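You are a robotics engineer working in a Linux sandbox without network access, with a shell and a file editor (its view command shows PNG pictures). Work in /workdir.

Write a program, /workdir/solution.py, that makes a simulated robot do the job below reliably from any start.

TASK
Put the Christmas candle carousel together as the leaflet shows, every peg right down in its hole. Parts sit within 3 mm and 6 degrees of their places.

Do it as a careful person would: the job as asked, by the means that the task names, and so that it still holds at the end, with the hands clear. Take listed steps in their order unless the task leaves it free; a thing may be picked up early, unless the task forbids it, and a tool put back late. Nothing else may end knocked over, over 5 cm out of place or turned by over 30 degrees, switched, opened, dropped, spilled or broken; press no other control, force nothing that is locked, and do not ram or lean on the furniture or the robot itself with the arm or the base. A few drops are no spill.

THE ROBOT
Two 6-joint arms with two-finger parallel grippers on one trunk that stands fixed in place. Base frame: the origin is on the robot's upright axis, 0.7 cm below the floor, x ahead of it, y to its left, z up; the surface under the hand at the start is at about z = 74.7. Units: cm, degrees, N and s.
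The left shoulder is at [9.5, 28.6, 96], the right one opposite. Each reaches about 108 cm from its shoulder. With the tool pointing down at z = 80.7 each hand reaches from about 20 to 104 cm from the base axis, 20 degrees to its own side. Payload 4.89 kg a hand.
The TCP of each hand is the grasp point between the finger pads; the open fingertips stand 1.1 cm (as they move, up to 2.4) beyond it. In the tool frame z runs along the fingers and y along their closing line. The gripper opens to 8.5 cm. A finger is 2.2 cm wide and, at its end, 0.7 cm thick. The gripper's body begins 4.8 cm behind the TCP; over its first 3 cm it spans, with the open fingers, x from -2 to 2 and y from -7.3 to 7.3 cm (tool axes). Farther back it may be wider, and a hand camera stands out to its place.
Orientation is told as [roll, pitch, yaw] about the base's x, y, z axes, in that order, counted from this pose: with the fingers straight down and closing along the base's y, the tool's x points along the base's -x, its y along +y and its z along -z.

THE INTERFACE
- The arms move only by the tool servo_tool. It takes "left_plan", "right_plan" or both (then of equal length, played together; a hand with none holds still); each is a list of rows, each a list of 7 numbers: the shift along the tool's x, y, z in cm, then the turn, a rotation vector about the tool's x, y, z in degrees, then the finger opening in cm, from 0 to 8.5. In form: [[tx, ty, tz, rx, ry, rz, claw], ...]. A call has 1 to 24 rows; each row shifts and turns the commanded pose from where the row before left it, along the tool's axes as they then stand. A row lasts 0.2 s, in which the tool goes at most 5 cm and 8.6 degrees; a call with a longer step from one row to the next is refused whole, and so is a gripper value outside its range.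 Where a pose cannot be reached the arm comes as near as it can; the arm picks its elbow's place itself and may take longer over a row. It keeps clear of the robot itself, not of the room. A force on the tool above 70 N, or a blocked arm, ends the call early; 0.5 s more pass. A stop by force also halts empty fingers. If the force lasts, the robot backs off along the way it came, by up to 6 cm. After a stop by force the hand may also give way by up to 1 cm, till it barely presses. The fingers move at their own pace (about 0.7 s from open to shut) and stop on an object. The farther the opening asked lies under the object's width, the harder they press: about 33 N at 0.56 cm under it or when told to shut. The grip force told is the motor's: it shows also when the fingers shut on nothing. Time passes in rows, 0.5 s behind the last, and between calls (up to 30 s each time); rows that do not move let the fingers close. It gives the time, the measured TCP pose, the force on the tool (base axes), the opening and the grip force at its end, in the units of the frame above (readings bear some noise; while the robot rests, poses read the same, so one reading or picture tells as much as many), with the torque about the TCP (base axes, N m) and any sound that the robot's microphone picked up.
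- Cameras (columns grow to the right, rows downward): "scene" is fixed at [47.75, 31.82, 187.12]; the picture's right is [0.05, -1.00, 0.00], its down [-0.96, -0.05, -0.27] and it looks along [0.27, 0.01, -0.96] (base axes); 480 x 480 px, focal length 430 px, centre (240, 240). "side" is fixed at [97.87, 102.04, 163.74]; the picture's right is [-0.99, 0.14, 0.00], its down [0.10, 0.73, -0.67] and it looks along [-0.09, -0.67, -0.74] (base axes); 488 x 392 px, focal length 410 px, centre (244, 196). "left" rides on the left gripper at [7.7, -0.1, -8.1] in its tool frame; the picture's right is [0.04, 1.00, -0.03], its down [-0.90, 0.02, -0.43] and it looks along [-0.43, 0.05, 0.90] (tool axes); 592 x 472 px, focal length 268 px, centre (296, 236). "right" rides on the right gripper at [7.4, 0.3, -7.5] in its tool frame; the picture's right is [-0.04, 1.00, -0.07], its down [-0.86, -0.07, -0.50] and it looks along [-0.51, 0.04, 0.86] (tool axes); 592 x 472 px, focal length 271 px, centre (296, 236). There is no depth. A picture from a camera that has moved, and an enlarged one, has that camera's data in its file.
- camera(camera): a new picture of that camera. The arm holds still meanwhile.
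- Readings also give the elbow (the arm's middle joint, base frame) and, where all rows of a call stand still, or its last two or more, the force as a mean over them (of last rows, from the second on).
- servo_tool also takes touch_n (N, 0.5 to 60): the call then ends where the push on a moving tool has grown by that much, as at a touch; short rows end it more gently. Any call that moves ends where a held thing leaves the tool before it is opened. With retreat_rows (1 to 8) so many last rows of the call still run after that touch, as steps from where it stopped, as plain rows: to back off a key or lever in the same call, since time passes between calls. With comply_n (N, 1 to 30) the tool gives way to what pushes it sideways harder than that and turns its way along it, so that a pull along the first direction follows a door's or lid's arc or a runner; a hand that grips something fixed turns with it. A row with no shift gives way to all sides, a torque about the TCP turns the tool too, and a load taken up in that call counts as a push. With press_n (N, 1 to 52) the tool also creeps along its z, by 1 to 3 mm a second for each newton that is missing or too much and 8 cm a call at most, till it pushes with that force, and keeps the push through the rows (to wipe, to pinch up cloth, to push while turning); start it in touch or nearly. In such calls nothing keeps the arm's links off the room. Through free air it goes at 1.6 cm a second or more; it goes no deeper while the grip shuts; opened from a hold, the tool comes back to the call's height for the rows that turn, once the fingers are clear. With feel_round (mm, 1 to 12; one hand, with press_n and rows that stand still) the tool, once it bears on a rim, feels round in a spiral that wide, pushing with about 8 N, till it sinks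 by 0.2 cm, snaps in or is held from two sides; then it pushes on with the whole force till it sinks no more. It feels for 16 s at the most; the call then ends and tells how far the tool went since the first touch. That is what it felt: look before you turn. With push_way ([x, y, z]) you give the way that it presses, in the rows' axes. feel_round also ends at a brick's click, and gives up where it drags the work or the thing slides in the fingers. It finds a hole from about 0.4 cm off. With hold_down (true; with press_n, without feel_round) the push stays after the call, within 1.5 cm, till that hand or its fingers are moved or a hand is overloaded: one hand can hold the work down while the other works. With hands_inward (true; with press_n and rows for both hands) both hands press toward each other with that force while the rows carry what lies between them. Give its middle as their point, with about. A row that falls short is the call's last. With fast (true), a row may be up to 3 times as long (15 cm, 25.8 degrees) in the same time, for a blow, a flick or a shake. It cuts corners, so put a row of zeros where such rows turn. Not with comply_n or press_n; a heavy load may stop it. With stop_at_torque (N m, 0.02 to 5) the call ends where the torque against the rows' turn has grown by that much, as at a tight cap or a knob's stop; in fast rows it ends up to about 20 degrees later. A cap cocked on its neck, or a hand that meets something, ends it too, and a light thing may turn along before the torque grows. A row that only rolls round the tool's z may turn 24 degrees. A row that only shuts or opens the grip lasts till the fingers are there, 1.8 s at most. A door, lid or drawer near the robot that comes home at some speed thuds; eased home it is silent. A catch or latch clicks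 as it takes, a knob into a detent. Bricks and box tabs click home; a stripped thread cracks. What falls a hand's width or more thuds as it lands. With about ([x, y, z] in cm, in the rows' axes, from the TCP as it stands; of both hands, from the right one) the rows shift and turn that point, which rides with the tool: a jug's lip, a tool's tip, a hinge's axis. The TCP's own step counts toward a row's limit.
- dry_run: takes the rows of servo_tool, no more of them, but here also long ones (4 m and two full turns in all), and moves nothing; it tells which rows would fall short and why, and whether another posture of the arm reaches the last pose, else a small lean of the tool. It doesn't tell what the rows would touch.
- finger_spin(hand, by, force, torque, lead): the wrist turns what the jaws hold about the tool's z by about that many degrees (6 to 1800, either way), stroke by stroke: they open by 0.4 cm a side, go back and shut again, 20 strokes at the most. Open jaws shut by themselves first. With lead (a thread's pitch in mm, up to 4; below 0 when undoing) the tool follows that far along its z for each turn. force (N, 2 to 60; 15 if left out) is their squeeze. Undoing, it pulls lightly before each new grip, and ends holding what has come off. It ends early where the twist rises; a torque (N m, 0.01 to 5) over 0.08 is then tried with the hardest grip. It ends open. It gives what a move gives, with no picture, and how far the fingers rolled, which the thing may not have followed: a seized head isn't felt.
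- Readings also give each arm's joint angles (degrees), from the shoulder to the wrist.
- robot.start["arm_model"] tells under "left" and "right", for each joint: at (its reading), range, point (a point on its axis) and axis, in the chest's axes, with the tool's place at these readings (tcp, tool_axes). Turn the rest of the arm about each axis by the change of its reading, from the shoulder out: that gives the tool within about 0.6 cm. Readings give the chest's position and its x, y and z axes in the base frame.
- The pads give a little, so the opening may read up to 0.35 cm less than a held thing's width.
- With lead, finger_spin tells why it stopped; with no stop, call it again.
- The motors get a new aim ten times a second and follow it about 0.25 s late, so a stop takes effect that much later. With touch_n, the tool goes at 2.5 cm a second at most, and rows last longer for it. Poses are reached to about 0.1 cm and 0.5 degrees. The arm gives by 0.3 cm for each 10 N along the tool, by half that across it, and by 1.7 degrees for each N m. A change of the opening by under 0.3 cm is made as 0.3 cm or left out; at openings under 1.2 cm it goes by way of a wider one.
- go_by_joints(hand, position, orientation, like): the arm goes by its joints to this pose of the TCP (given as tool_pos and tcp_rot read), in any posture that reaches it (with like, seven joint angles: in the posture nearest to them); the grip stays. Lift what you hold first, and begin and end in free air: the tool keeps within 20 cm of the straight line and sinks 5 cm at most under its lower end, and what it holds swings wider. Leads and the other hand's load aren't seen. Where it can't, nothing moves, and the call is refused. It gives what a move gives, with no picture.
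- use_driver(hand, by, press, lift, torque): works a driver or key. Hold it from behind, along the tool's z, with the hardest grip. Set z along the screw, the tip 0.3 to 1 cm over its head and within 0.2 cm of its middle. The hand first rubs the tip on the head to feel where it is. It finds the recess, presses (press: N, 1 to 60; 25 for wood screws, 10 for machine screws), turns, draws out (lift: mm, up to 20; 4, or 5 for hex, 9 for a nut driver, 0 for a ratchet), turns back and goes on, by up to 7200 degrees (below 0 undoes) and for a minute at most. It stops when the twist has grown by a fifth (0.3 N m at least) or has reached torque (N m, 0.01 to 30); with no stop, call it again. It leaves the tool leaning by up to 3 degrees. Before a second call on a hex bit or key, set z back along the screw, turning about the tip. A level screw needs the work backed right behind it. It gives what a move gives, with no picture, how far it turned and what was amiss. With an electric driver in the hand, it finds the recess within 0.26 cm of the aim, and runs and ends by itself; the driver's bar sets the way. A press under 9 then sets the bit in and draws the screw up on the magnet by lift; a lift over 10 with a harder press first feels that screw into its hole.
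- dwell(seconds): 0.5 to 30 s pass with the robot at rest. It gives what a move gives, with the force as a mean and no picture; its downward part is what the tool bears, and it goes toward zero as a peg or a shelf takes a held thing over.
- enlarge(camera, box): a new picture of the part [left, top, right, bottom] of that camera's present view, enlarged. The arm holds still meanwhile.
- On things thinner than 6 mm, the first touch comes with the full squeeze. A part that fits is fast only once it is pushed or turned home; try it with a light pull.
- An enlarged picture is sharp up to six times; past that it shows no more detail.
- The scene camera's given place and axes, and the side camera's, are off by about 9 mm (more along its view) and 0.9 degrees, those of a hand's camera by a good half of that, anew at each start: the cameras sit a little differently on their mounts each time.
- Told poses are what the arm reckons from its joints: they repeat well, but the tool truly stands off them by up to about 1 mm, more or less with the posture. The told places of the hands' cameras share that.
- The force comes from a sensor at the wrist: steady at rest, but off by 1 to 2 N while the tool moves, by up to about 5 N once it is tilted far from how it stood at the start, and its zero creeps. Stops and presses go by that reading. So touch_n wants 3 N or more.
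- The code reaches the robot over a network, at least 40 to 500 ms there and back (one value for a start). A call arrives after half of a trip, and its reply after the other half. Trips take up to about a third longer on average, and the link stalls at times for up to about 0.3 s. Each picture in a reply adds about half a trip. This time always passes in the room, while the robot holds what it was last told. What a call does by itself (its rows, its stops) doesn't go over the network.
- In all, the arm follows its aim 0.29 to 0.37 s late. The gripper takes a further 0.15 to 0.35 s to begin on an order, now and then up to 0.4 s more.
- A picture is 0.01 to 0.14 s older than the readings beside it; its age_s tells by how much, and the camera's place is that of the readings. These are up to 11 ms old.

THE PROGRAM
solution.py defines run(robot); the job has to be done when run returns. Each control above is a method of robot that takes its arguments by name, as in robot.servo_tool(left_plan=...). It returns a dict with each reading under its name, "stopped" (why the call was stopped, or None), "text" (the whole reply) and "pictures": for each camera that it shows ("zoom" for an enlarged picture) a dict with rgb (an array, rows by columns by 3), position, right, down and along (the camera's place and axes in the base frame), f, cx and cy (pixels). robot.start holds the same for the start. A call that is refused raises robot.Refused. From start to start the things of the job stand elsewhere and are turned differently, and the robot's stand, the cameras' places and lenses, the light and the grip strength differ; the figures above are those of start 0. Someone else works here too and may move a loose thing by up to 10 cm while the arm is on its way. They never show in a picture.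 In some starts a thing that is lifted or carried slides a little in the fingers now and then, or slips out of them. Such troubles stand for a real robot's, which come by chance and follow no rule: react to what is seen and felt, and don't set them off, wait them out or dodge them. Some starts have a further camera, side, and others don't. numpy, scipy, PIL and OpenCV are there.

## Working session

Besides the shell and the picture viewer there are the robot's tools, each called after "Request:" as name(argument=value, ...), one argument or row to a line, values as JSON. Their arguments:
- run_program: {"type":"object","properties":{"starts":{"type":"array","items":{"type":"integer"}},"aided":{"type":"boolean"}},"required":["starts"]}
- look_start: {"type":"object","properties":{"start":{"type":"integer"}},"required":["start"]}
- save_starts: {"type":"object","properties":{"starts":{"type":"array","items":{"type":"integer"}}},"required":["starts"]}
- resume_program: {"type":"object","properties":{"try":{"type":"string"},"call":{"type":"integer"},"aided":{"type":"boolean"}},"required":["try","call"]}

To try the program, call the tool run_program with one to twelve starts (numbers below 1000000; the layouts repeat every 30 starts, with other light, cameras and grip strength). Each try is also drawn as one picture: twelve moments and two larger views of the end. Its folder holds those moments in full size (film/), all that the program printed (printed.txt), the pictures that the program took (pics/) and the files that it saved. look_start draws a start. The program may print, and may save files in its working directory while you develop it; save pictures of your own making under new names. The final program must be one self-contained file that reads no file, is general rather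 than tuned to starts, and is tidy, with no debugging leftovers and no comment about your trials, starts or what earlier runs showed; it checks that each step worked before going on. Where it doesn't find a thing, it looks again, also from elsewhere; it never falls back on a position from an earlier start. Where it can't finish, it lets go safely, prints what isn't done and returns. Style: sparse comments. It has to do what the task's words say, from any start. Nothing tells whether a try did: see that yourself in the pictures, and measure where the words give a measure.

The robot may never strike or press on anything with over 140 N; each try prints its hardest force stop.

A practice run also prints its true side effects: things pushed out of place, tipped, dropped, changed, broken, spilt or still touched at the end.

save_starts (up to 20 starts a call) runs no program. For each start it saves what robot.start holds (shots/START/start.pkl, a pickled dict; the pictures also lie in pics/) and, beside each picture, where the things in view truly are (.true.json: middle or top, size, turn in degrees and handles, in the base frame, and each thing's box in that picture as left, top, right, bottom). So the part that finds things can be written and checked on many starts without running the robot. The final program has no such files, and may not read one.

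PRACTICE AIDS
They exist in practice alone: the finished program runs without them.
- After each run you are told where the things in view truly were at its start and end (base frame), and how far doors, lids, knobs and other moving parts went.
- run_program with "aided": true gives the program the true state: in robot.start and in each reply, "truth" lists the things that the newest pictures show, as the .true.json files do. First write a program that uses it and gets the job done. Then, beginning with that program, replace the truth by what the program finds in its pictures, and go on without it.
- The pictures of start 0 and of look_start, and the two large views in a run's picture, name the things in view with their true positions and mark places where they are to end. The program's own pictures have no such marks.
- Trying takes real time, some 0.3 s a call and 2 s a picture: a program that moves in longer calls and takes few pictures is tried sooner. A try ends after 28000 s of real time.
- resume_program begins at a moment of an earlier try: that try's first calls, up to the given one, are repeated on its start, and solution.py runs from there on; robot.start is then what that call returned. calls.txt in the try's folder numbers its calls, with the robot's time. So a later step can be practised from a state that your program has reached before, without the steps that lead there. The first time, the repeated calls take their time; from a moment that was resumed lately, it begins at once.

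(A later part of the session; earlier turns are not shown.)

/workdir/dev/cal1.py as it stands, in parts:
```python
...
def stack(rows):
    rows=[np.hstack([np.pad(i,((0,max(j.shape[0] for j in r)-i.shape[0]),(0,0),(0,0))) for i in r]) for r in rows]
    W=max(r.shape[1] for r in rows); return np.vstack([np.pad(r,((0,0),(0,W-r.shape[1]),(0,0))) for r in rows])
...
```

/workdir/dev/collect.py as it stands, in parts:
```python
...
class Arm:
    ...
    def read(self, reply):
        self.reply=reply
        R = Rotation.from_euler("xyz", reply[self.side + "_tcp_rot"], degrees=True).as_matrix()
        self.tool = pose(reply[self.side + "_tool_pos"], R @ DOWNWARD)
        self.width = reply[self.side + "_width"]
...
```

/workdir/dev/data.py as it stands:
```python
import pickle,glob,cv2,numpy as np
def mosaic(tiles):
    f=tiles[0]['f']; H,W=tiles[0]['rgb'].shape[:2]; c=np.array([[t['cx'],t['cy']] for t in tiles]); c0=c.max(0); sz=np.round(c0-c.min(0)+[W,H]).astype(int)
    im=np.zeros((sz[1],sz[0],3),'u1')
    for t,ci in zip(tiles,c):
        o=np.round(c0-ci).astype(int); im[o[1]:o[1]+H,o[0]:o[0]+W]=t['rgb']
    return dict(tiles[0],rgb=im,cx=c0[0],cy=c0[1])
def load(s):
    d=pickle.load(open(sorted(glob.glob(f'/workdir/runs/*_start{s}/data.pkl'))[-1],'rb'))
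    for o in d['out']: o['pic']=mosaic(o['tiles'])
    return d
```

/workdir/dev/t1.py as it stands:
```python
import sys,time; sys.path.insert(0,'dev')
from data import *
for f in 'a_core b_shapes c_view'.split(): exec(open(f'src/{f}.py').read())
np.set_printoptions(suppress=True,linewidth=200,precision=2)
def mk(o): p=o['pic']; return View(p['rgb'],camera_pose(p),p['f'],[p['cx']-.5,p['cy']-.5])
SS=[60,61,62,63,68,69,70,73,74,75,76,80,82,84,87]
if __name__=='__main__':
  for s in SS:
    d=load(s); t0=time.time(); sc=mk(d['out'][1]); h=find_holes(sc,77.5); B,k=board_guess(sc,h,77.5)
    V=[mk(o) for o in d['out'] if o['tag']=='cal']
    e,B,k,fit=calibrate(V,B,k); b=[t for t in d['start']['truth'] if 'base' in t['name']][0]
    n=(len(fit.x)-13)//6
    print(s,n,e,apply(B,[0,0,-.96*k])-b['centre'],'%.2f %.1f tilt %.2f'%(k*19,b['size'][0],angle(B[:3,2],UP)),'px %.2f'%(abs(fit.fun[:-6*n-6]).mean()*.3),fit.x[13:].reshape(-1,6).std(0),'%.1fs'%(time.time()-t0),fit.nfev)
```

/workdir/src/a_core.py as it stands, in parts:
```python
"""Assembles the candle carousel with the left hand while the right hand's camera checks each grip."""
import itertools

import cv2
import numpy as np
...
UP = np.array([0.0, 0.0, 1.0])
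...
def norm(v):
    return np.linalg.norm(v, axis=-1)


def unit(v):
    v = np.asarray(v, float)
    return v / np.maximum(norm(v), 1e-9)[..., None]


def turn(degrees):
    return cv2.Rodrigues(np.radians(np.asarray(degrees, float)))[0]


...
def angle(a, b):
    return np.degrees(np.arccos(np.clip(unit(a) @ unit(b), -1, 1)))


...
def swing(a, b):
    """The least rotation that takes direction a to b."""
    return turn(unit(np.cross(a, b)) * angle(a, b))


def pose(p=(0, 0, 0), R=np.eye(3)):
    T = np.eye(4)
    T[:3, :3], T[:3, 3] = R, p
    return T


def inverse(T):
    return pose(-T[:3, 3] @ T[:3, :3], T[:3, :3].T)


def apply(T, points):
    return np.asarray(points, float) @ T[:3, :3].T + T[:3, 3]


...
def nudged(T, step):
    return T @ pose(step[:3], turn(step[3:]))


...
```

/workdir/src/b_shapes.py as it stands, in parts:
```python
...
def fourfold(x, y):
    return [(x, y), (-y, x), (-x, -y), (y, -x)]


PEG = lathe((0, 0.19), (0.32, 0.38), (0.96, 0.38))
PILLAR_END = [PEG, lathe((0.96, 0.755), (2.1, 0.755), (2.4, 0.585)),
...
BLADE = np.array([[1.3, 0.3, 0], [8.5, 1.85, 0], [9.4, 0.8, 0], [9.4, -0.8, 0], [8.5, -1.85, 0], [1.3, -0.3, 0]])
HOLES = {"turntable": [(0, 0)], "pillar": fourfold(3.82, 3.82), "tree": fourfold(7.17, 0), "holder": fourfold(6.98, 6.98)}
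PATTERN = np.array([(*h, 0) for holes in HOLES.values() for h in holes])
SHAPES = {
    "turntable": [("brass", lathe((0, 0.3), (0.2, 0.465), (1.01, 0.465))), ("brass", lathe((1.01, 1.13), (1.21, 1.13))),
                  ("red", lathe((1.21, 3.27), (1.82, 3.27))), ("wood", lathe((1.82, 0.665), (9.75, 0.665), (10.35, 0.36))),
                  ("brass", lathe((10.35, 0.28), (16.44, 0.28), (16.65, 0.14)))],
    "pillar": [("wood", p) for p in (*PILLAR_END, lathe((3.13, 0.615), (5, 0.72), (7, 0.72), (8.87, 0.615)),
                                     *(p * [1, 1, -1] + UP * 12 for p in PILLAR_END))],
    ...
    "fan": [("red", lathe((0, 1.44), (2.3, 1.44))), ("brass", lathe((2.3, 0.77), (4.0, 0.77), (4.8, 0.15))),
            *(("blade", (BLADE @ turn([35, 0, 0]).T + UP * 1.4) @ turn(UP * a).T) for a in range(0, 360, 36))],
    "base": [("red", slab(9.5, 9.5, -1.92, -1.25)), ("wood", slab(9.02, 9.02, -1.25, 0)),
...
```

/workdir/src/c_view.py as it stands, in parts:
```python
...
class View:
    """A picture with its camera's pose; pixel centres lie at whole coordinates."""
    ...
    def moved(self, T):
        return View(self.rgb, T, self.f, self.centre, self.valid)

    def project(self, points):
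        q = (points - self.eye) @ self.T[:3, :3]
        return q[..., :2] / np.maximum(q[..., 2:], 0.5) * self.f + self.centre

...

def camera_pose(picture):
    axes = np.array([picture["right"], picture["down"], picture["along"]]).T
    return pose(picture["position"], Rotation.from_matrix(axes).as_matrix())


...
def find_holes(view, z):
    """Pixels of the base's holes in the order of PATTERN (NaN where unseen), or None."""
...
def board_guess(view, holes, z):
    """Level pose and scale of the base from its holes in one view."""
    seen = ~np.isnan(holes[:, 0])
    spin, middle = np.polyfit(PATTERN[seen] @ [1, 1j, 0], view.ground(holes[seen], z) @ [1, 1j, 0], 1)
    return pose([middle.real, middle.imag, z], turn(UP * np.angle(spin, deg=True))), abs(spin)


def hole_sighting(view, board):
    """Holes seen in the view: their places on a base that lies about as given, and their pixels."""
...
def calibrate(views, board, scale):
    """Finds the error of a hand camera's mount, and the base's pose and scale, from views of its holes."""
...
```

View /workdir/start0/pics/000_scene.png

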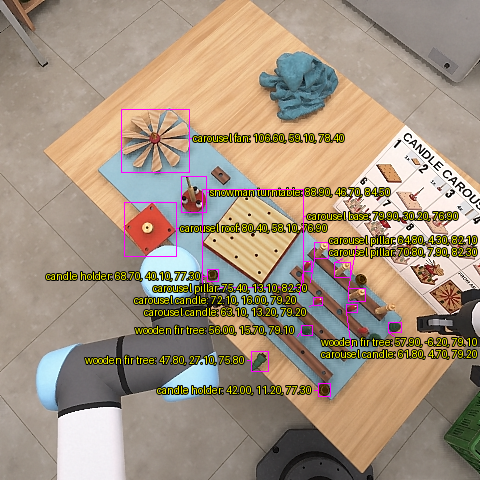

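View /workdir/v/d1.png

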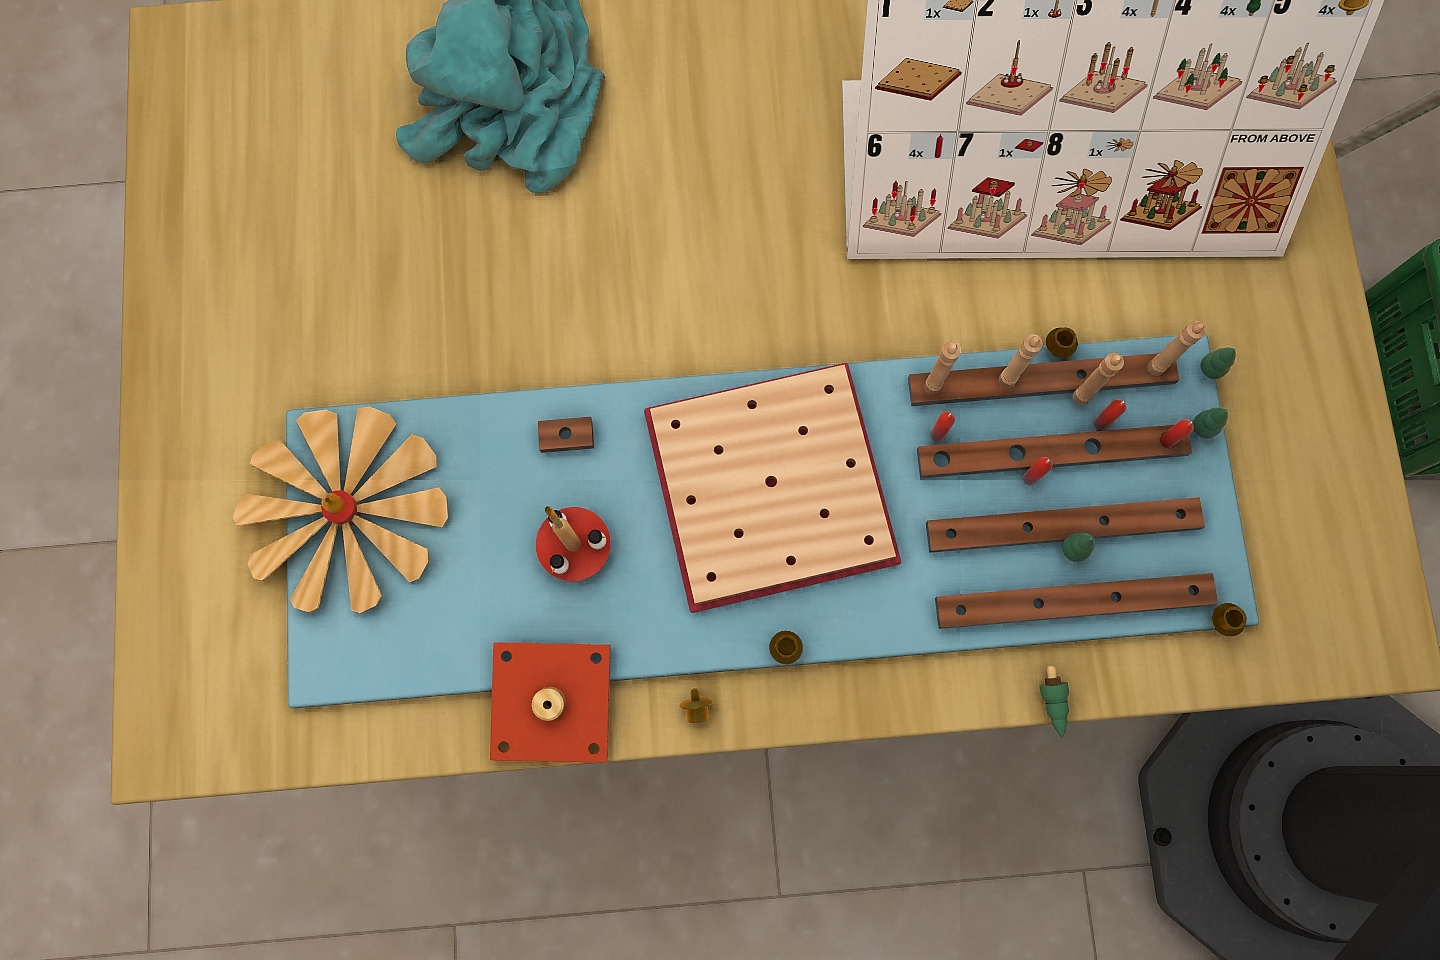

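View /workdir/v/d3.png

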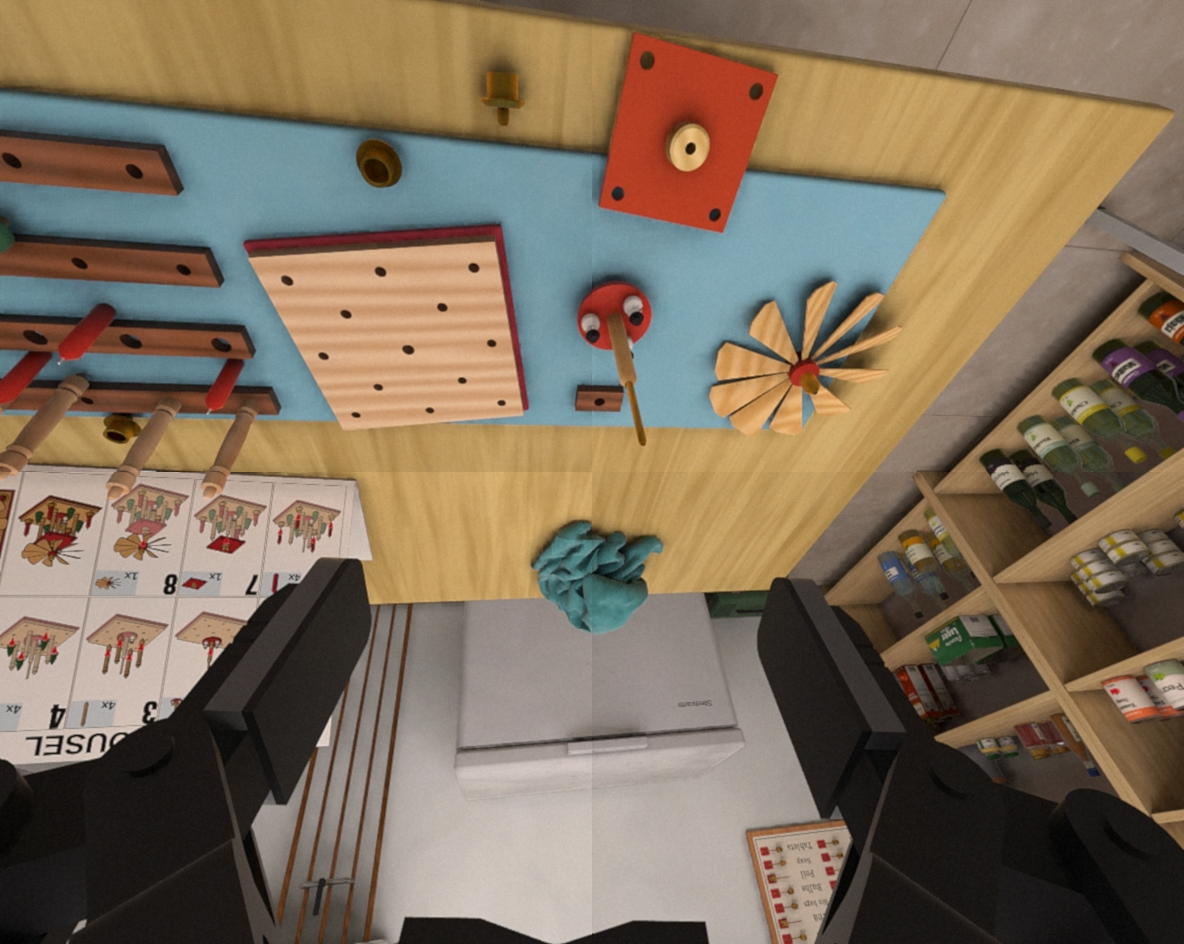

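View /workdir/v/d5.png

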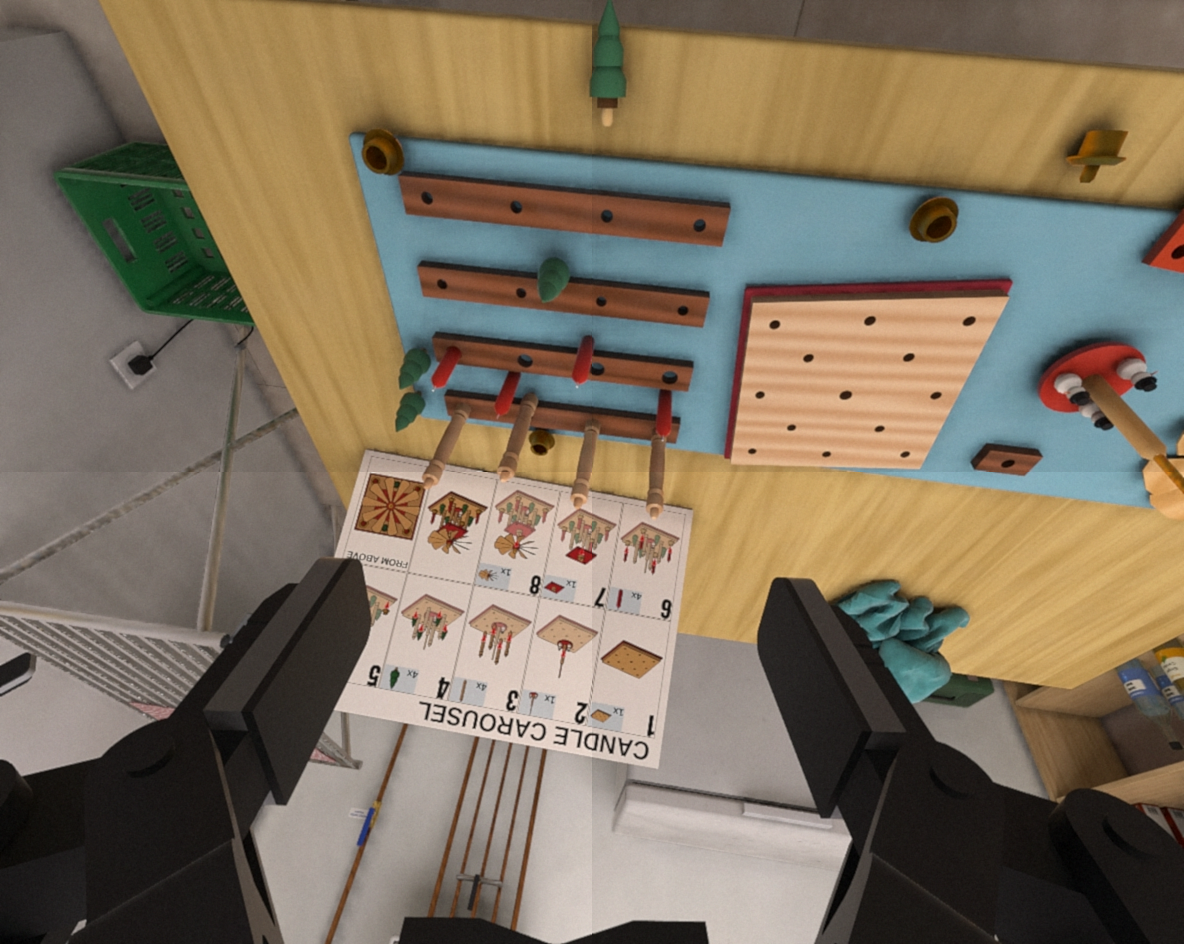

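View /workdir/v/d7.png

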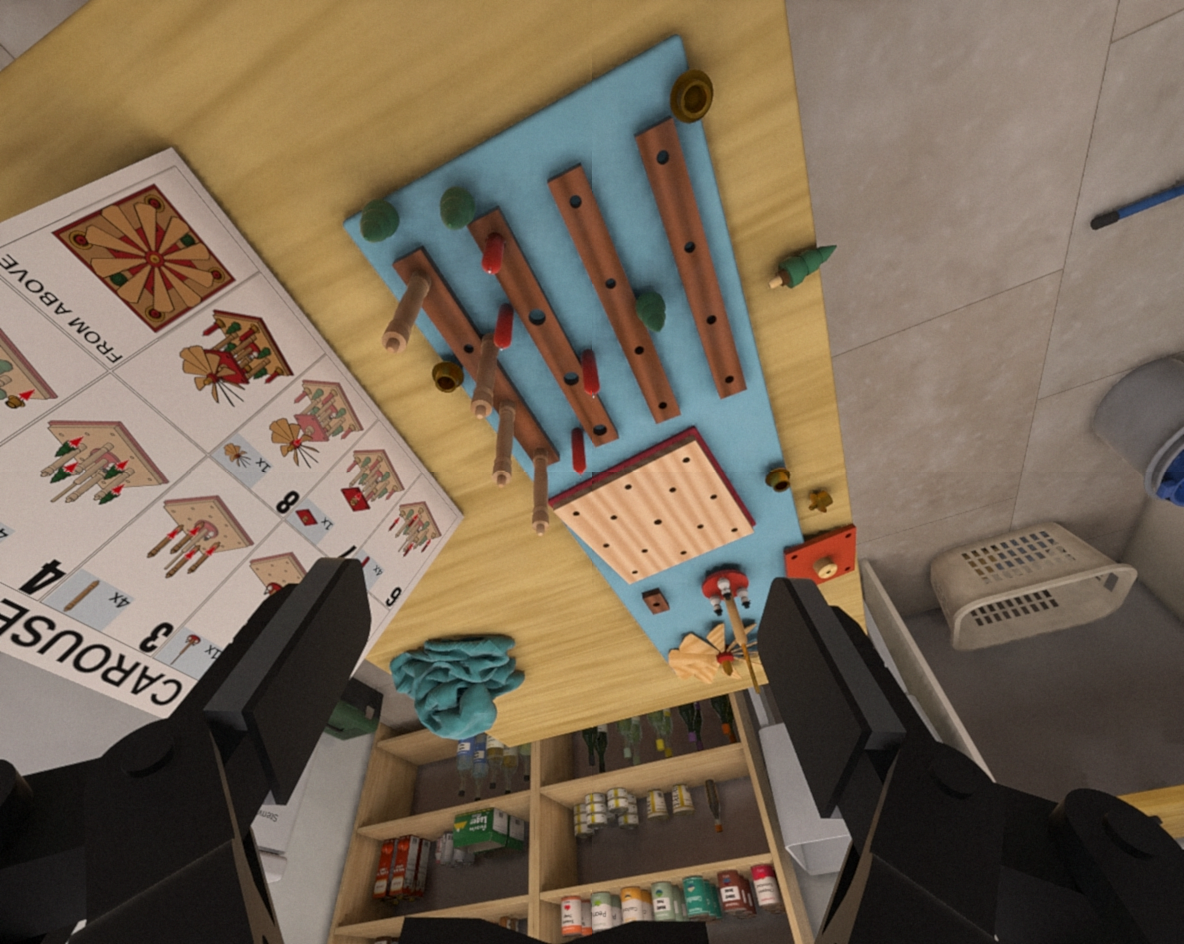

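View /workdir/v/d9.png

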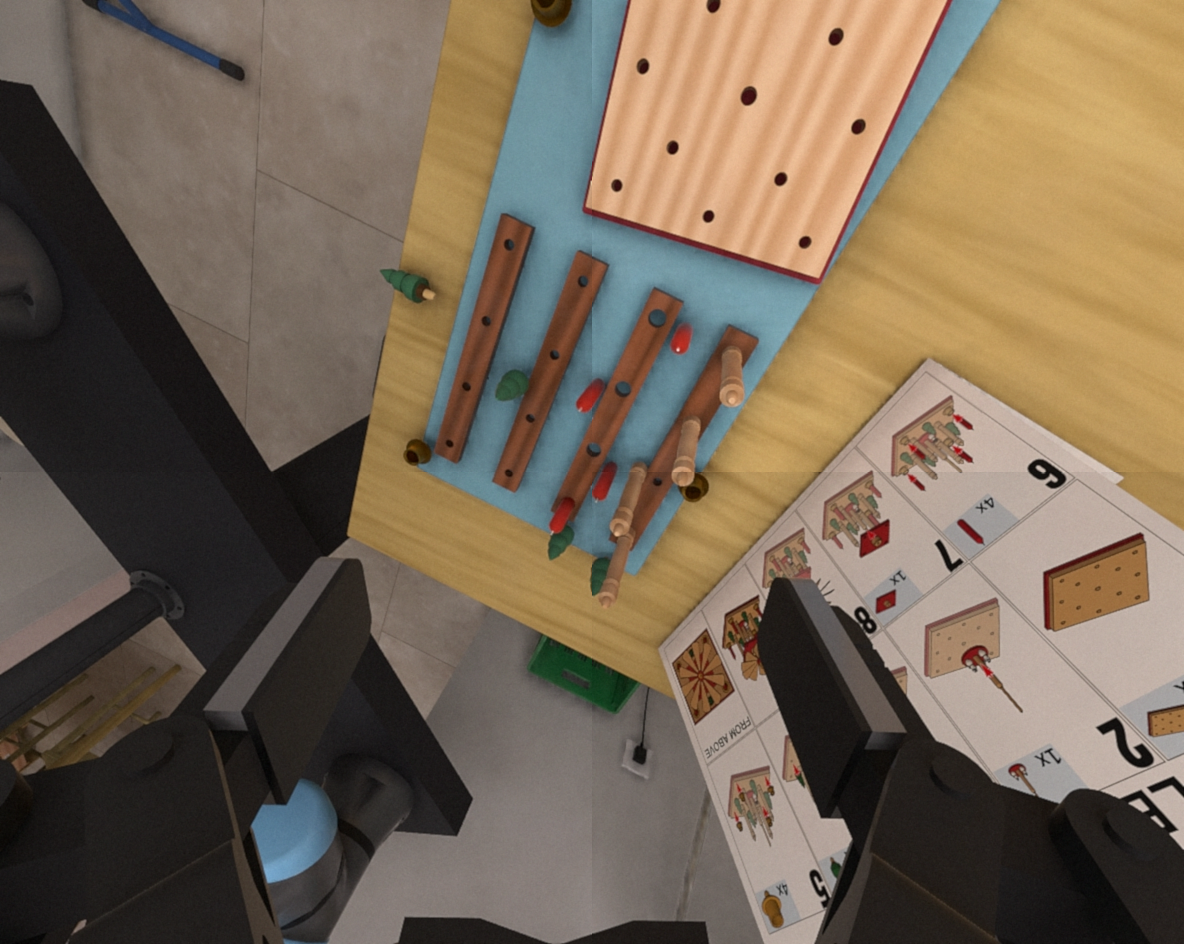

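```bash
cd /workdir && cat > dev/col.py <<'E'
import sys; sys.path.insert(0,'dev')
from t1 import *
pts={'wooden fir tree':[0,0,-.3],'carousel candle':[0,0,.5],'candle holder':[0,0,.3],'carousel pillar':[0,0,1],'carousel roof':[3.2,0,-.3],'carousel base':[2,0,1]}
rows=[];S={}
for s in SS:
    d=load(s); sc=mk(d['out'][1]); h=find_holes(sc,77.5); B,k=board_guess(sc,h,77.5)
    e,B,k,fit=calibrate([mk(o) for o in d['out'] if o['tag']=='cal'],B,k)
    V=[mk(d['out'][i]) for i in (3,5,7,9)]; V=[v.moved(nudged(v.T,e)) for v in V]
    P,q=hole_sighting(sc,B)
    f=least_squares(lambda x:np.r_[(sc.moved(nudged(sc.T,x)).project(apply(B,P*k))-q).ravel()/.3,x/.7],np.zeros(6))
    V.append(sc.moved(nudged(sc.T,f.x)))
    row=[]
    for name,o in pts.items():
        C=[]
        for t in d['start']['truth']:
            if t['name']!=name: continue
            for v in V:
                u=v.project(np.add(t['centre'],o)).round().astype(int)
                if (u>8).all() and (u<v.size-8).all() and (v is V[-1] or u[1]<560): C.append(np.median(v.rgb[u[1]-3:u[1]+4,u[0]-3:u[0]+4].reshape(-1,3),0))
        C=np.array(C,'u1')[None]; S.setdefault(name,[]).append(C[0]); row.append(cv2.resize(C,(200 if len(C[0])>5 else 70,40),interpolation=0))
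    rows.append(cv2.resize(np.hstack(row),(940,40),interpolation=0))
cv2.imwrite('v/a.png',np.vstack(rows)[...,::-1])
for n,C in S.items():
    C=np.vstack(C); H=cv2.cvtColor(C[None].astype('f4')/255,cv2.COLOR_RGB2HSV)[0]; H[:,0]=(H[:,0]+90)%360-90
    print(n); print(np.percentile(H,[1,5,25,50,75,95,99],axis=0).T)
E
python3 dev/col.py
```

```text
wooden fir tree
[[ 36.81 107.83 123.53 131.02 137.37 144.67 150.82]
 [  0.3    0.32   0.36   0.4    0.46   0.5    0.54]
 [  0.21   0.24   0.29   0.34   0.38   0.49   0.58]]
carousel candle
[[-6.29 -5.64  0.79  3.56  7.75 10.65 11.88]
 [ 0.66  0.67  0.7   0.74  0.77  0.82  0.85]
 [ 0.38  0.4   0.47  0.54  0.62  0.74  0.88]]
candle holder
[[24.36 27.64 32.5  36.57 40.98 47.7  58.8 ]
 [ 0.52  0.62  0.72  0.8   0.88  0.98  1.  ]
 [ 0.13  0.15  0.2   0.29  0.36  0.47  0.51]]
carousel pillar
[[24.45 25.7  32.76 34.86 38.78 43.87 46.89]
 [ 0.35  0.38  0.43  0.47  0.51  0.55  0.57]
 [ 0.34  0.4   0.47  0.54  0.61  0.69  0.84]]
carousel roof
[[-4.01 -3.25 -0.85  4.32  9.51 11.33 25.31]
 [ 0.52  0.62  0.64  0.73  0.75  0.8   0.81]
 [ 0.6   0.68  0.73  0.78  0.83  0.89  0.92]]
carousel base
[[27.47 28.54 41.83 47.28 53.63 59.55 61.63]
 [ 0.14  0.17  0.27  0.33  0.39  0.43  0.45]
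 [ 0.73  0.81  0.87  0.94  0.99  1.    1.  ]]
```

View /workdir/v/a.png

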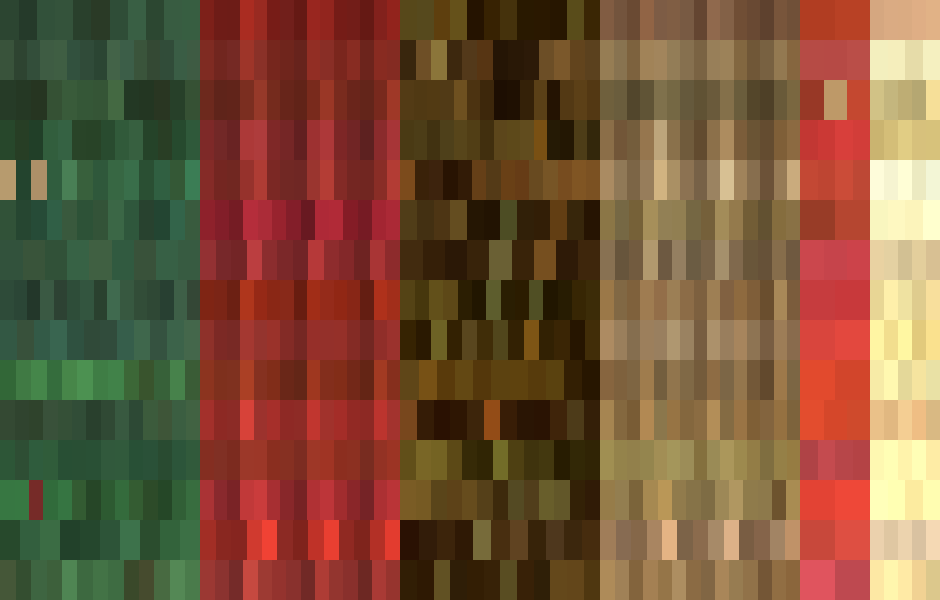

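```bash
cd /workdir && python3 - <<'E'
import re
s=open('src/a_core.py').read()
s=s.replace("import itertools\n","import itertools\nfrom functools import cached_property, lru_cache\n")
open('src/a_core.py','w').write(s)
s=open('src/b_shapes.py').read()
s=s.replace("fourfold(3.82, 3.82)","fourfold(3.835, 3.835)").replace("fourfold(7.17, 0)","fourfold(7.2, 0)").replace("fourfold(6.98, 6.98)","fourfold(7.01, 7.01)")
s+='''
class Piece:
    """A convex piece of a shape."""

    def __init__(self, colour, points):
        self.colour, self.points = colour, points
        self.centre = (points.min(0) + points.max(0)) / 2
        self.radius = norm(points - self.centre).max()
        flat = np.linalg.matrix_rank(points - points[0], 1e-4) < 3
        self.planes = None if flat else np.unique(ConvexHull(points).equations.round(5), axis=0)

    def entry(self, eye, points):
        """How far along the way from the eye to each point the sight line enters the piece; inf if it never does."""
        rays = points - eye
        entries = np.full(len(rays), np.inf)
        if self.planes is not None:
            lead = self.centre - eye
            near = lead @ lead - (unit(rays) @ lead) ** 2 < self.radius ** 2
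            rate = rays[near] @ self.planes[:, :3].T + 1e-12
            at = -(self.planes[:, :3] @ eye + self.planes[:, 3] + 0.015) / rate
            enter, leave = np.where(rate < 0, at, 0).max(1), np.where(rate > 0, at, np.inf).min(1)
            entries[near] = np.where(enter < leave, enter, np.inf)
        return entries

    def contour(self, eye, spacing):
        """Points along the piece's contour as seen from the eye, and their outward normals."""
        seen = (self.points - eye) @ swing(UP, self.centre - eye + 1e-4)
        order = cv2.convexHull((seen[:, :2] / seen[:, 2:] * 1000).astype(np.float32), returnPoints=False)
        ring = self.points[order[:, 0]]
        sides = np.roll(ring, -1, 0) - ring
        normals = np.cross(sides, unit(ring - eye))
        lengths = norm(normals) + 1e-9
        ends = np.cumsum(lengths)
        count = int(np.clip(ends[-1] / spacing, 6, 160))
        marks = (np.arange(count) + 0.5) * ends[-1] / count
        i = np.searchsorted(ends, marks)
        return ring[i] + sides[i] * (1 - (ends[i] - marks) / lengths[i])[:, None], unit(normals[i])


class Shape:
    def __init__(self, kind, pieces, scale=1.0):
        self.kind, self.scale = kind, scale
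        self.pieces = [Piece(colour, points * scale) for colour, points in pieces]
        self.points = np.vstack([p.points for p in self.pieces])
        self.centre = (self.points.min(0) + self.points.max(0)) / 2
        self.radius = norm(self.points - self.centre).max()
        self.height = self.points[:, 2].max()

    @cached_property
    def templates(self):
        """Outlines as seen from the x side, for every 5 degrees from above to below: points, normals, colours."""
        outlines = []
        for a in range(0, 181, 5):
            outline = Thing(self).outline(self.centre + turn([0, a, 0]) @ UP * 55, 0.25)
            pick = np.linspace(0, len(outline[0]) - 1, 40).round().astype(int)
            outlines.append([values[pick] for values in outline])
        return [np.array(values) for values in zip(*outlines)]


class Thing:
    """A shape at a pose."""

    def __init__(self, shape, T=np.eye(4)):
        self.shape, self.kind, self.T = shape, shape.kind, T

    @property
    def centre(self):
        return apply(self.T, self.shape.centre)

    @property
    def points(self):
        return apply(self.T, self.shape.points)

    @property
    def axis(self):
        return self.T[:3, 2]

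    def hides(self, eye, points):
        lead = self.centre - eye
        if not (lead @ lead - (unit(points - eye) @ lead) ** 2 < self.shape.radius ** 2).any():
            return np.zeros(len(points), bool)
        back = inverse(self.T)
        eye, points = apply(back, eye), apply(back, points)
        return np.any([piece.entry(eye, points) < 1 for piece in self.shape.pieces], 0)

    def outline(self, eye, spacing, others=()):
        """Points, normals and inner colours of the thing's edges that show from the eye."""
        local = apply(inverse(self.T), eye)
        contours = [piece.contour(local, spacing) for piece in self.shape.pieces]
        points, normals = (np.vstack(values) for values in zip(*contours))
        colours = np.repeat([COLOUR_NAMES.index(p.colour) for p in self.shape.pieces], [len(c[0]) for c in contours])
        shown = np.ones(len(points), bool)
        for piece in self.shape.pieces:
            at, beside = piece.entry(local, np.vstack([points, points + 0.07 * normals])).reshape(2, -1)
            shown &= (at >= 1) & (np.isinf(beside) | (colours != COLOUR_NAMES.index(piece.colour)))
        points, normals = apply(self.T, points), normals @ self.T[:3, :3].T
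        for other in others:
            shown[shown] = ~other.hides(eye, points[shown])
        return points[shown], normals[shown], colours[shown]


'''
s=s.replace('PEG = lathe','''# Hue, saturation and value of each colour: the middles, then the half ranges.
COLOURS = {"green": (130, 0.45, 0.35, 26, 0.18, 0.27), "red": (3, 0.78, 0.65, 10, 0.18, 0.38),
           "brass": (38, 0.83, 0.3, 15, 0.2, 0.28), "wood": (40, 0.4, 0.65, 18, 0.2, 0.36),
           "brown": (20, 0.55, 0.4, 12, 0.2, 0.3), "blue": (195, 0.45, 0.7, 28, 0.27, 0.33),
           "white": (0, 0, 0.8, 180, 0.2, 0.3), "hole": (0, 0.5, 0.1, 180, 0.5, 0.3)}
COLOUR_NAMES = list(COLOURS)
PEG = lathe''',1)
s=s.replace('''("blade", (BLADE @ turn([35, 0, 0]).T + UP * 1.4) @ turn(UP * a).T)''','''("wood", (np.vstack([BLADE - UP * 0.08, BLADE + UP * 0.08]) @ turn([35, 0, 0]).T + UP * 1.4) @ turn(UP * a).T)''')
open('src/b_shapes.py','w').write(s)
s=open('src/c_view.py').read()
s=s.replace('''

def camera_pose''','''
    def sample(self, image, points):
        return cv2.remap(image, self.project(points).astype(np.float32), None, cv2.INTER_LINEAR)

    @cached_property
    def tones(self):
        return np.sqrt(self.rgb.astype(np.float32) + 10) * 23

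    @cached_property
    def colours(self):
        """For each colour, how well each pixel has it."""
        hsv = cv2.cvtColor(cv2.blur(self.rgb, (2, 2)).astype(np.float32) / 255, cv2.COLOR_RGB2HSV)
        return np.array([(likeness(hsv, i) * 255).astype(np.uint8) for i in range(len(COLOURS))])

    @cached_property
    def edges(self):
        """For eight directions, how near each pixel lies to a clear edge across that direction."""
        smooth = cv2.GaussianBlur(self.tones, (0, 0), 0.7)
        dx, dy = (cv2.Sobel(smooth, -1, *order, scale=1 / 8) for order in ((1, 0), (0, 1)))
        xx, yy, xy = (cv2.transform(a * b, np.ones((1, 3))) for a, b in ((dx, dx), (dy, dy), (dx, dy)))
        maps = []
        for a in np.arange(8) * np.pi / 4:
            along = ((xx - yy) * float(np.cos(a)) + xy * float(2 * np.sin(a))) / (xx + yy + 70)
            sharp = (np.maximum(along, 0) ** 2 * 255).astype(np.uint8)
            maps.append(sum(cv2.dilate(sharp, np.ones((k, k))) // 4 for k in (1, 3, 5, 9)))
        return np.array(maps)


def likeness(hsv, colour):
    """From 1, where the pixels have the colour of that number, to 0."""
    limits = np.array(list(COLOURS.values()), np.float32)[colour]
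    off = abs(hsv - limits[..., :3])
    hue = np.minimum(off[..., 0], 360 - off[..., 0])
    excess = np.maximum((hue - limits[..., 3]) / 100, np.maximum(off[..., 1] - limits[..., 4], off[..., 2] - limits[..., 5]))
    return np.clip(1 - excess / 0.11, 0, 1)


def camera_pose''',1)
open('src/c_view.py','w').write(s)
open('src/d_fit.py','w').write('''# ---------------------------------------------------------------- fitting shapes to pictures

def edge_offsets(view, points, normals, colours, reach):
    """How far outward of each outline point the picture's edge lies, and how clear that edge is."""
    pixel = max(norm(points - view.eye).mean() / view.f, 0.03)
    step = max(pixel / 2, reach / 20)
    steps = np.arange(-int(reach / step) - 6, int(reach / step) + 7) * step
    lines = points[:, None] + steps[:, None] * normals[:, None]
    slope = norm(ndimage.gaussian_filter1d(view.sample(view.tones, lines), 1.6, axis=1, order=1)) * 2
    rgb = cv2.blur(view.sample(view.rgb, lines - (pixel + 0.06) * normals[:, None]), (3, 1))
    inner = likeness(cv2.cvtColor(rgb.astype(np.float32) / 255, cv2.COLOR_RGB2HSV), colours[:, None])
    peak = (slope >= np.roll(slope, 1, 1)) & (slope > np.roll(slope, -1, 1)) & (abs(steps) <= reach)
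    merit = peak * slope / (slope + 25) * (0.3 + 0.7 * inner) * (1 - 0.6 * (steps / reach) ** 2)
    rows, best = np.arange(len(points)), merit[:, 1:-1].argmax(1) + 1
    before, at, after = (slope[rows, best + i] for i in (-1, 0, 1))
    offsets = steps[best] + step * np.clip((after - before) / (4 * at - 2 * (before + after) + 1e-6), -0.5, 0.5)
    return offsets, peak[rows, best] * at ** 2 / (at ** 2 + 30) * (0.3 + 0.7 * inner[rows, best])


def shown_outline(thing, view, others):
    outline = thing.outline(view.eye, 0.2, others)
    if not len(outline[0]):
        return outline
    inside = view.sample(view.valid, outline[0][:, None])[:, 0] > 0
    return [values[inside] for values in outline]


def fit(thing, views, others=(), reaches=(0.6, 0.35, 0.2), freedom=np.eye(6)):
    """Moves the thing till its outline lies on the edges in the views; gives the share of the outline that does.

    The columns of freedom are the steps, in the thing's axes, that it may take.
    """
    others = [other for other in others if other is not thing]
    support = 0.0
    for reach in reaches:
        rows, weights = [], []
        for view in views:
            points, normals, colours = shown_outline(thing, view, others)
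            if len(points) > 5:
                offsets, clear = edge_offsets(view, points, normals, colours, reach)
                blur = np.hypot(0.04, norm(points - view.eye) / view.f / 2)
                points, normals = apply(inverse(thing.T), points), normals @ thing.T[:3, :3]
                rows.append(np.c_[normals, np.radians(np.cross(points, normals)), offsets, clear, blur])
        if not rows:
            return 0.0
        rows = np.vstack(rows)
        slopes, (offsets, clear, blur) = rows[:, :6] @ freedom, rows[:, 6:].T
        damping = freedom.T @ np.diag([1, 1, 1, 0.003, 0.003, 0.003]) @ freedom * 4 / reach
        misses = offsets
        for width in np.geomspace(reach, reach / 4, 6):
            weighted = slopes.T * clear / blur ** 2 / (1 + (misses / np.maximum(width, blur)) ** 2) ** 2
            step = np.linalg.solve(weighted @ slopes + damping, weighted @ offsets)
            misses = offsets - slopes @ step
        thing.T = nudged(thing.T, freedom @ step)
        support = (clear * np.exp(-(misses / blur / 2) ** 2)).sum() / (len(rows) + 5)
    return support


def rate(shape, centres, axes, views):
    """A quick mark, from 0 to 1, for each of many poses of a round shape."""
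    points, normals, colours = shape.templates
    both = np.concatenate([points, points - 0.2 * normals], 1) - shape.centre
    both = np.concatenate([both, np.ones_like(both[..., :1])], 2).astype(np.float32).transpose(0, 2, 1)
    normals, count = normals.astype(np.float32).transpose(0, 2, 1), points.shape[1]
    total, seen = np.zeros(len(centres)), np.full(len(centres), 0.4)
    for view in views:
        u, v = np.clip(view.project(centres), 0, view.size - 1).astype(int).T
        inside = np.flatnonzero(view.valid[v, u])
        lens = np.array([[view.f, 0, view.centre[0] + 0.5], [0, view.f, view.centre[1] + 0.5], [0, 0, 1]]) @ view.T[:3, :3].T
        for i in np.array_split(inside, len(inside) // 2000 + 1):
            toward = unit(view.eye - centres[i])
            side = unit(np.cross(axes[i], toward) + 1e-7)
            k = np.round(np.degrees(np.arccos(np.clip((axes[i] * toward).sum(1), -1, 1))) / 5).astype(int)
            P = (lens @ np.stack([np.cross(side, axes[i]), side, axes[i], centres[i] - view.eye], 2)).astype(np.float32)
            q = P @ both[k]
            x, y = (np.clip(q[:, j] / q[:, 2], 0, float(view.size[j] - 1)).astype(np.int32) for j in (0, 1))
            n = (P[:, :2, :3] - P[:, :2, 3:] / P[:, 2:, 3:] * P[:, 2:, :3]) @ normals[k]
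            direction = (np.arctan2(n[:, 1], n[:, 0]) * np.float32(8 / np.pi) + np.float32(8.5)).astype(np.int32) & 7
            at, area = y * int(view.size[0]) + x, int(view.size.prod())
            edge = view.edges.take(direction * area + at[:, :count]).astype(np.float32)
            colour = view.colours.take(colours[k] * area + at[:, count:]).astype(np.float32)
            total[i] += ((edge + 40) * (colour + 50)).mean(1) / (295 * 305)
            seen[i] += 1
    return total / seen


def search(shape, centres, axes, views, count):
    """Climbs from the best of the given poses to the best marks; gives up to count things, each somewhere else."""
    random = np.random.default_rng(0)
    marks = rate(shape, centres, axes, views)

    def distinct(most, gap):
        order = np.argsort(-marks)[:4000]
        ends, picked = np.c_[centres[order], axes[order] * shape.radius], []
        while len(order) and len(picked) < most:
            picked.append(order[0])
            apart = norm(ends - ends[0]) > gap
            order, ends = order[apart], ends[apart]
        return centres[picked], axes[picked], marks[picked]

    centres, axes, marks = distinct(12 * count, 0.9)
    for spread in (0.35, 0.25, 0.18, 0.12, 0.08):
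        noise = random.normal(0, spread, (2, 24, len(centres), 3)) * (np.arange(24) > 0)[:, None, None]
        trials = centres + noise[0], unit(axes + noise[1] / shape.radius)
        marks = rate(shape, *(t.reshape(-1, 3) for t in trials), views).reshape(24, -1)
        centres, axes, marks = (t[marks.argmax(0), np.arange(len(centres))] for t in (*trials, marks))
    return [Thing(shape, pose(c - a * shape.centre[2], swing(UP, a))) for c, a, _ in zip(*distinct(count, 1.0))]


''')
E
cat > dev/common.py <<'E'
import sys,time,glob,os; sys.path.insert(0,'/workdir/dev')
from data import *
for f in sorted(glob.glob('/workdir/src/*.py')): exec(compile(open(f).read(),f,'exec'))
np.set_printoptions(suppress=True,linewidth=200,precision=2)
SS=[60,61,62,63,68,69,70,73,74,75,76,80,82,84,87]
NAMES={'wooden fir tree':'tree','carousel candle':'candle','candle holder':'holder','carousel pillar':'pillar','carousel roof':'roof','carousel base':'base','carousel fan':'fan','snowman turntable':'turntable'}
def mk(o):
    p=o['pic']; valid=np.zeros(p['rgb'].shape[:2],'u1'); valid[3:-3,3:-3]=1
    if o['tag']=='survey': valid[550:,:380]=0; valid[570:,750:]=0
    return View(p['rgb'],camera_pose(p),p['f'],[p['cx']-.5,p['cy']-.5],valid)
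def prep(s):
    d=load(s); sc=mk(d['out'][1]); h=find_holes(sc,77.5); B,k=board_guess(sc,h,77.5)
    e,B,k=calibrate([mk(o) for o in d['out'] if o['tag']=='cal'],B,k)[:3]
    V=[mk(d['out'][i]) for i in (3,5,7,9)]; V=[v.moved(nudged(v.T,e)) for v in V]
    P,q=hole_sighting(sc,B)
    f=least_squares(lambda x:np.r_[(sc.moved(nudged(sc.T,x)).project(apply(B,P*k))-q).ravel()/.3,x/.7],np.zeros(6))
    d['e']=e
    return d,[sc.moved(nudged(sc.T,f.x))]+V,B,k
def crop(view,things,c,r,size=200,others=(),dots=True):
    R=swing(view.T[:3,2],c-view.eye)@view.T[:3,:3]; f=size/2/r*norm(c-view.eye); K=lambda f,c:np.array([[f,0,c[0]],[0,f,c[1]],[0,0,1]])
    im=cv2.warpPerspective(view.rgb,K(f,[size/2]*2)@R.T@view.T[:3,:3]@np.linalg.inv(K(view.f,view.centre)),(size,size),flags=cv2.INTER_CUBIC)
    v=View(im,pose(view.eye,R),f,[size/2]*2)
    for t in things:
        for u in v.project(t.outline(view.eye,.25,[o for o in others if o is not t])[0]): cv2.circle(im,tuple(int(x) for x in (u*16).round()),12,(255,0,255),-1,cv2.LINE_AA,4)
    return im
def save(name,rows):
    rows=[np.hstack(r) if isinstance(r,list) else r for r in rows]; W=max(r.shape[1] for r in rows)
    cv2.imwrite(name,np.vstack([np.pad(r,((0,0),(0,W-r.shape[1]),(0,0))) for r in rows])[...,::-1])
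E
cat > dev/t2.py <<'E'
from common import *
for s in map(int,sys.argv[1:]):
    d,V,B,k=prep(s); S={n:Shape(n,p,k) for n,p in SHAPES.items()}; rows=[]; seen=set()
    t0=time.time(); [(v.edges,v.colours) for v in V]; print('maps',time.time()-t0)
    for t in d['start']['truth']:
        n=NAMES[t['name']]; sh=S[n]
        if n=='base': continue
        t0=time.time(); sh.templates; t1=time.time()
        rnd=np.random.default_rng(1); C=t['centre']+rnd.normal(0,.6,(3000,3)); A=unit(rnd.normal(0,1,(3000,3))); A[:1000]=UP
        th=search(sh,C,A,V,1)[0]; t2=time.time(); m=rate(sh,th.centre[None],th.axis[None],V)[0]; c0=th.centre-t['centre']
        if n in('roof','fan'): th.T=nudged(th.T,[0,0,0,0,0,t['yaw']])
        q=fit(th,V); t3=time.time()
        print(n,c0,th.centre-t['centre'],'tilt %.1f %d mark %.2f q %.2f'%(angle(th.axis,UP),t['tilt'],m,q),'%.2f %.2f %.2f'%(t1-t0,t2-t1,t3-t2))
        if n not in seen: seen.add(n); rows.append([crop(v,[th],th.centre,sh.radius*1.1,220) for v in V])
    save('v/a.png',rows)
E
cd /workdir && python3 dev/t2.py 60
```

```text
maps 0.6368377208709717
fan [-0.07 -0.04 -0.06] [-0.01  0.   -0.09] tilt 0.3 1 mark 0.54 q 0.68 0.11 0.02 0.07
roof [ 0.   -0.09 -1.56] [ 0.16  0.03 -2.05] tilt 164.7 10 mark 0.40 q 0.21 0.04 0.02 0.02
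turntable [-0.11  0.03  0.31] [-0.01  0.05  0.01] tilt 0.1 0 mark 0.59 q 0.70 0.04 0.02 0.03
pillar [ 0.    0.07 -0.03] [0.04 0.06 0.06] tilt 179.8 0 mark 0.65 q 0.76 0.05 0.03 0.03
holder [-0.05  0.04  0.07] [-0.    0.05  0.02] tilt 105.5 109 mark 0.64 q 0.81 0.02 0.02 0.02
candle [ 0.01  0.07 -0.25] [-0.04  0.02 -0.21] tilt 1.1 0 mark 0.52 q 0.58 0.01 0.03 0.01
tree [ 0.06  0.02 -0.03] [ 0.05 -0.   -0.01] tilt 0.9 0 mark 0.63 q 0.75 0.03 0.02 0.02
pillar [ 0.07 -0.02  0.1 ] [0.06 0.03 0.08] tilt 0.2 0 mark 0.63 q 0.77 0.00 0.03 0.03
holder [ 0.02 -0.06 -0.06] [ 0.06 -0.07 -0.07] tilt 0.9 0 mark 0.75 q 0.80 0.00 0.02 0.02
candle [ 0.1  -0.12 -0.28] [ 0.1  -0.02 -0.15] tilt 1.5 0 mark 0.50 q 0.58 0.00 0.03 0.01
tree [ 0.04  0.01 -0.04] [ 0.01 -0.01 -0.04] tilt 0.9 0 mark 0.49 q 0.56 0.00 0.02 0.02
pillar [0.08 0.06 0.14] [0.06 0.03 0.05] tilt 0.2 0 mark 0.60 q 0.77 0.00 0.03 0.03
holder [0.01 0.09 0.02] [ 0.02  0.09 -0.01] tilt 1.7 0 mark 0.72 q 0.78 0.00 0.02 0.02
candle [ 0.16  0.01 -0.14] [ 0.09 -0.08 -0.23] tilt 1.2 0 mark 0.53 q 0.61 0.00 0.03 0.01
tree [ 0.05 -0.02 -0.12] [0.06 0.02 0.  ] tilt 99.8 99 mark 0.54 q 0.75 0.00 0.02 0.02
```

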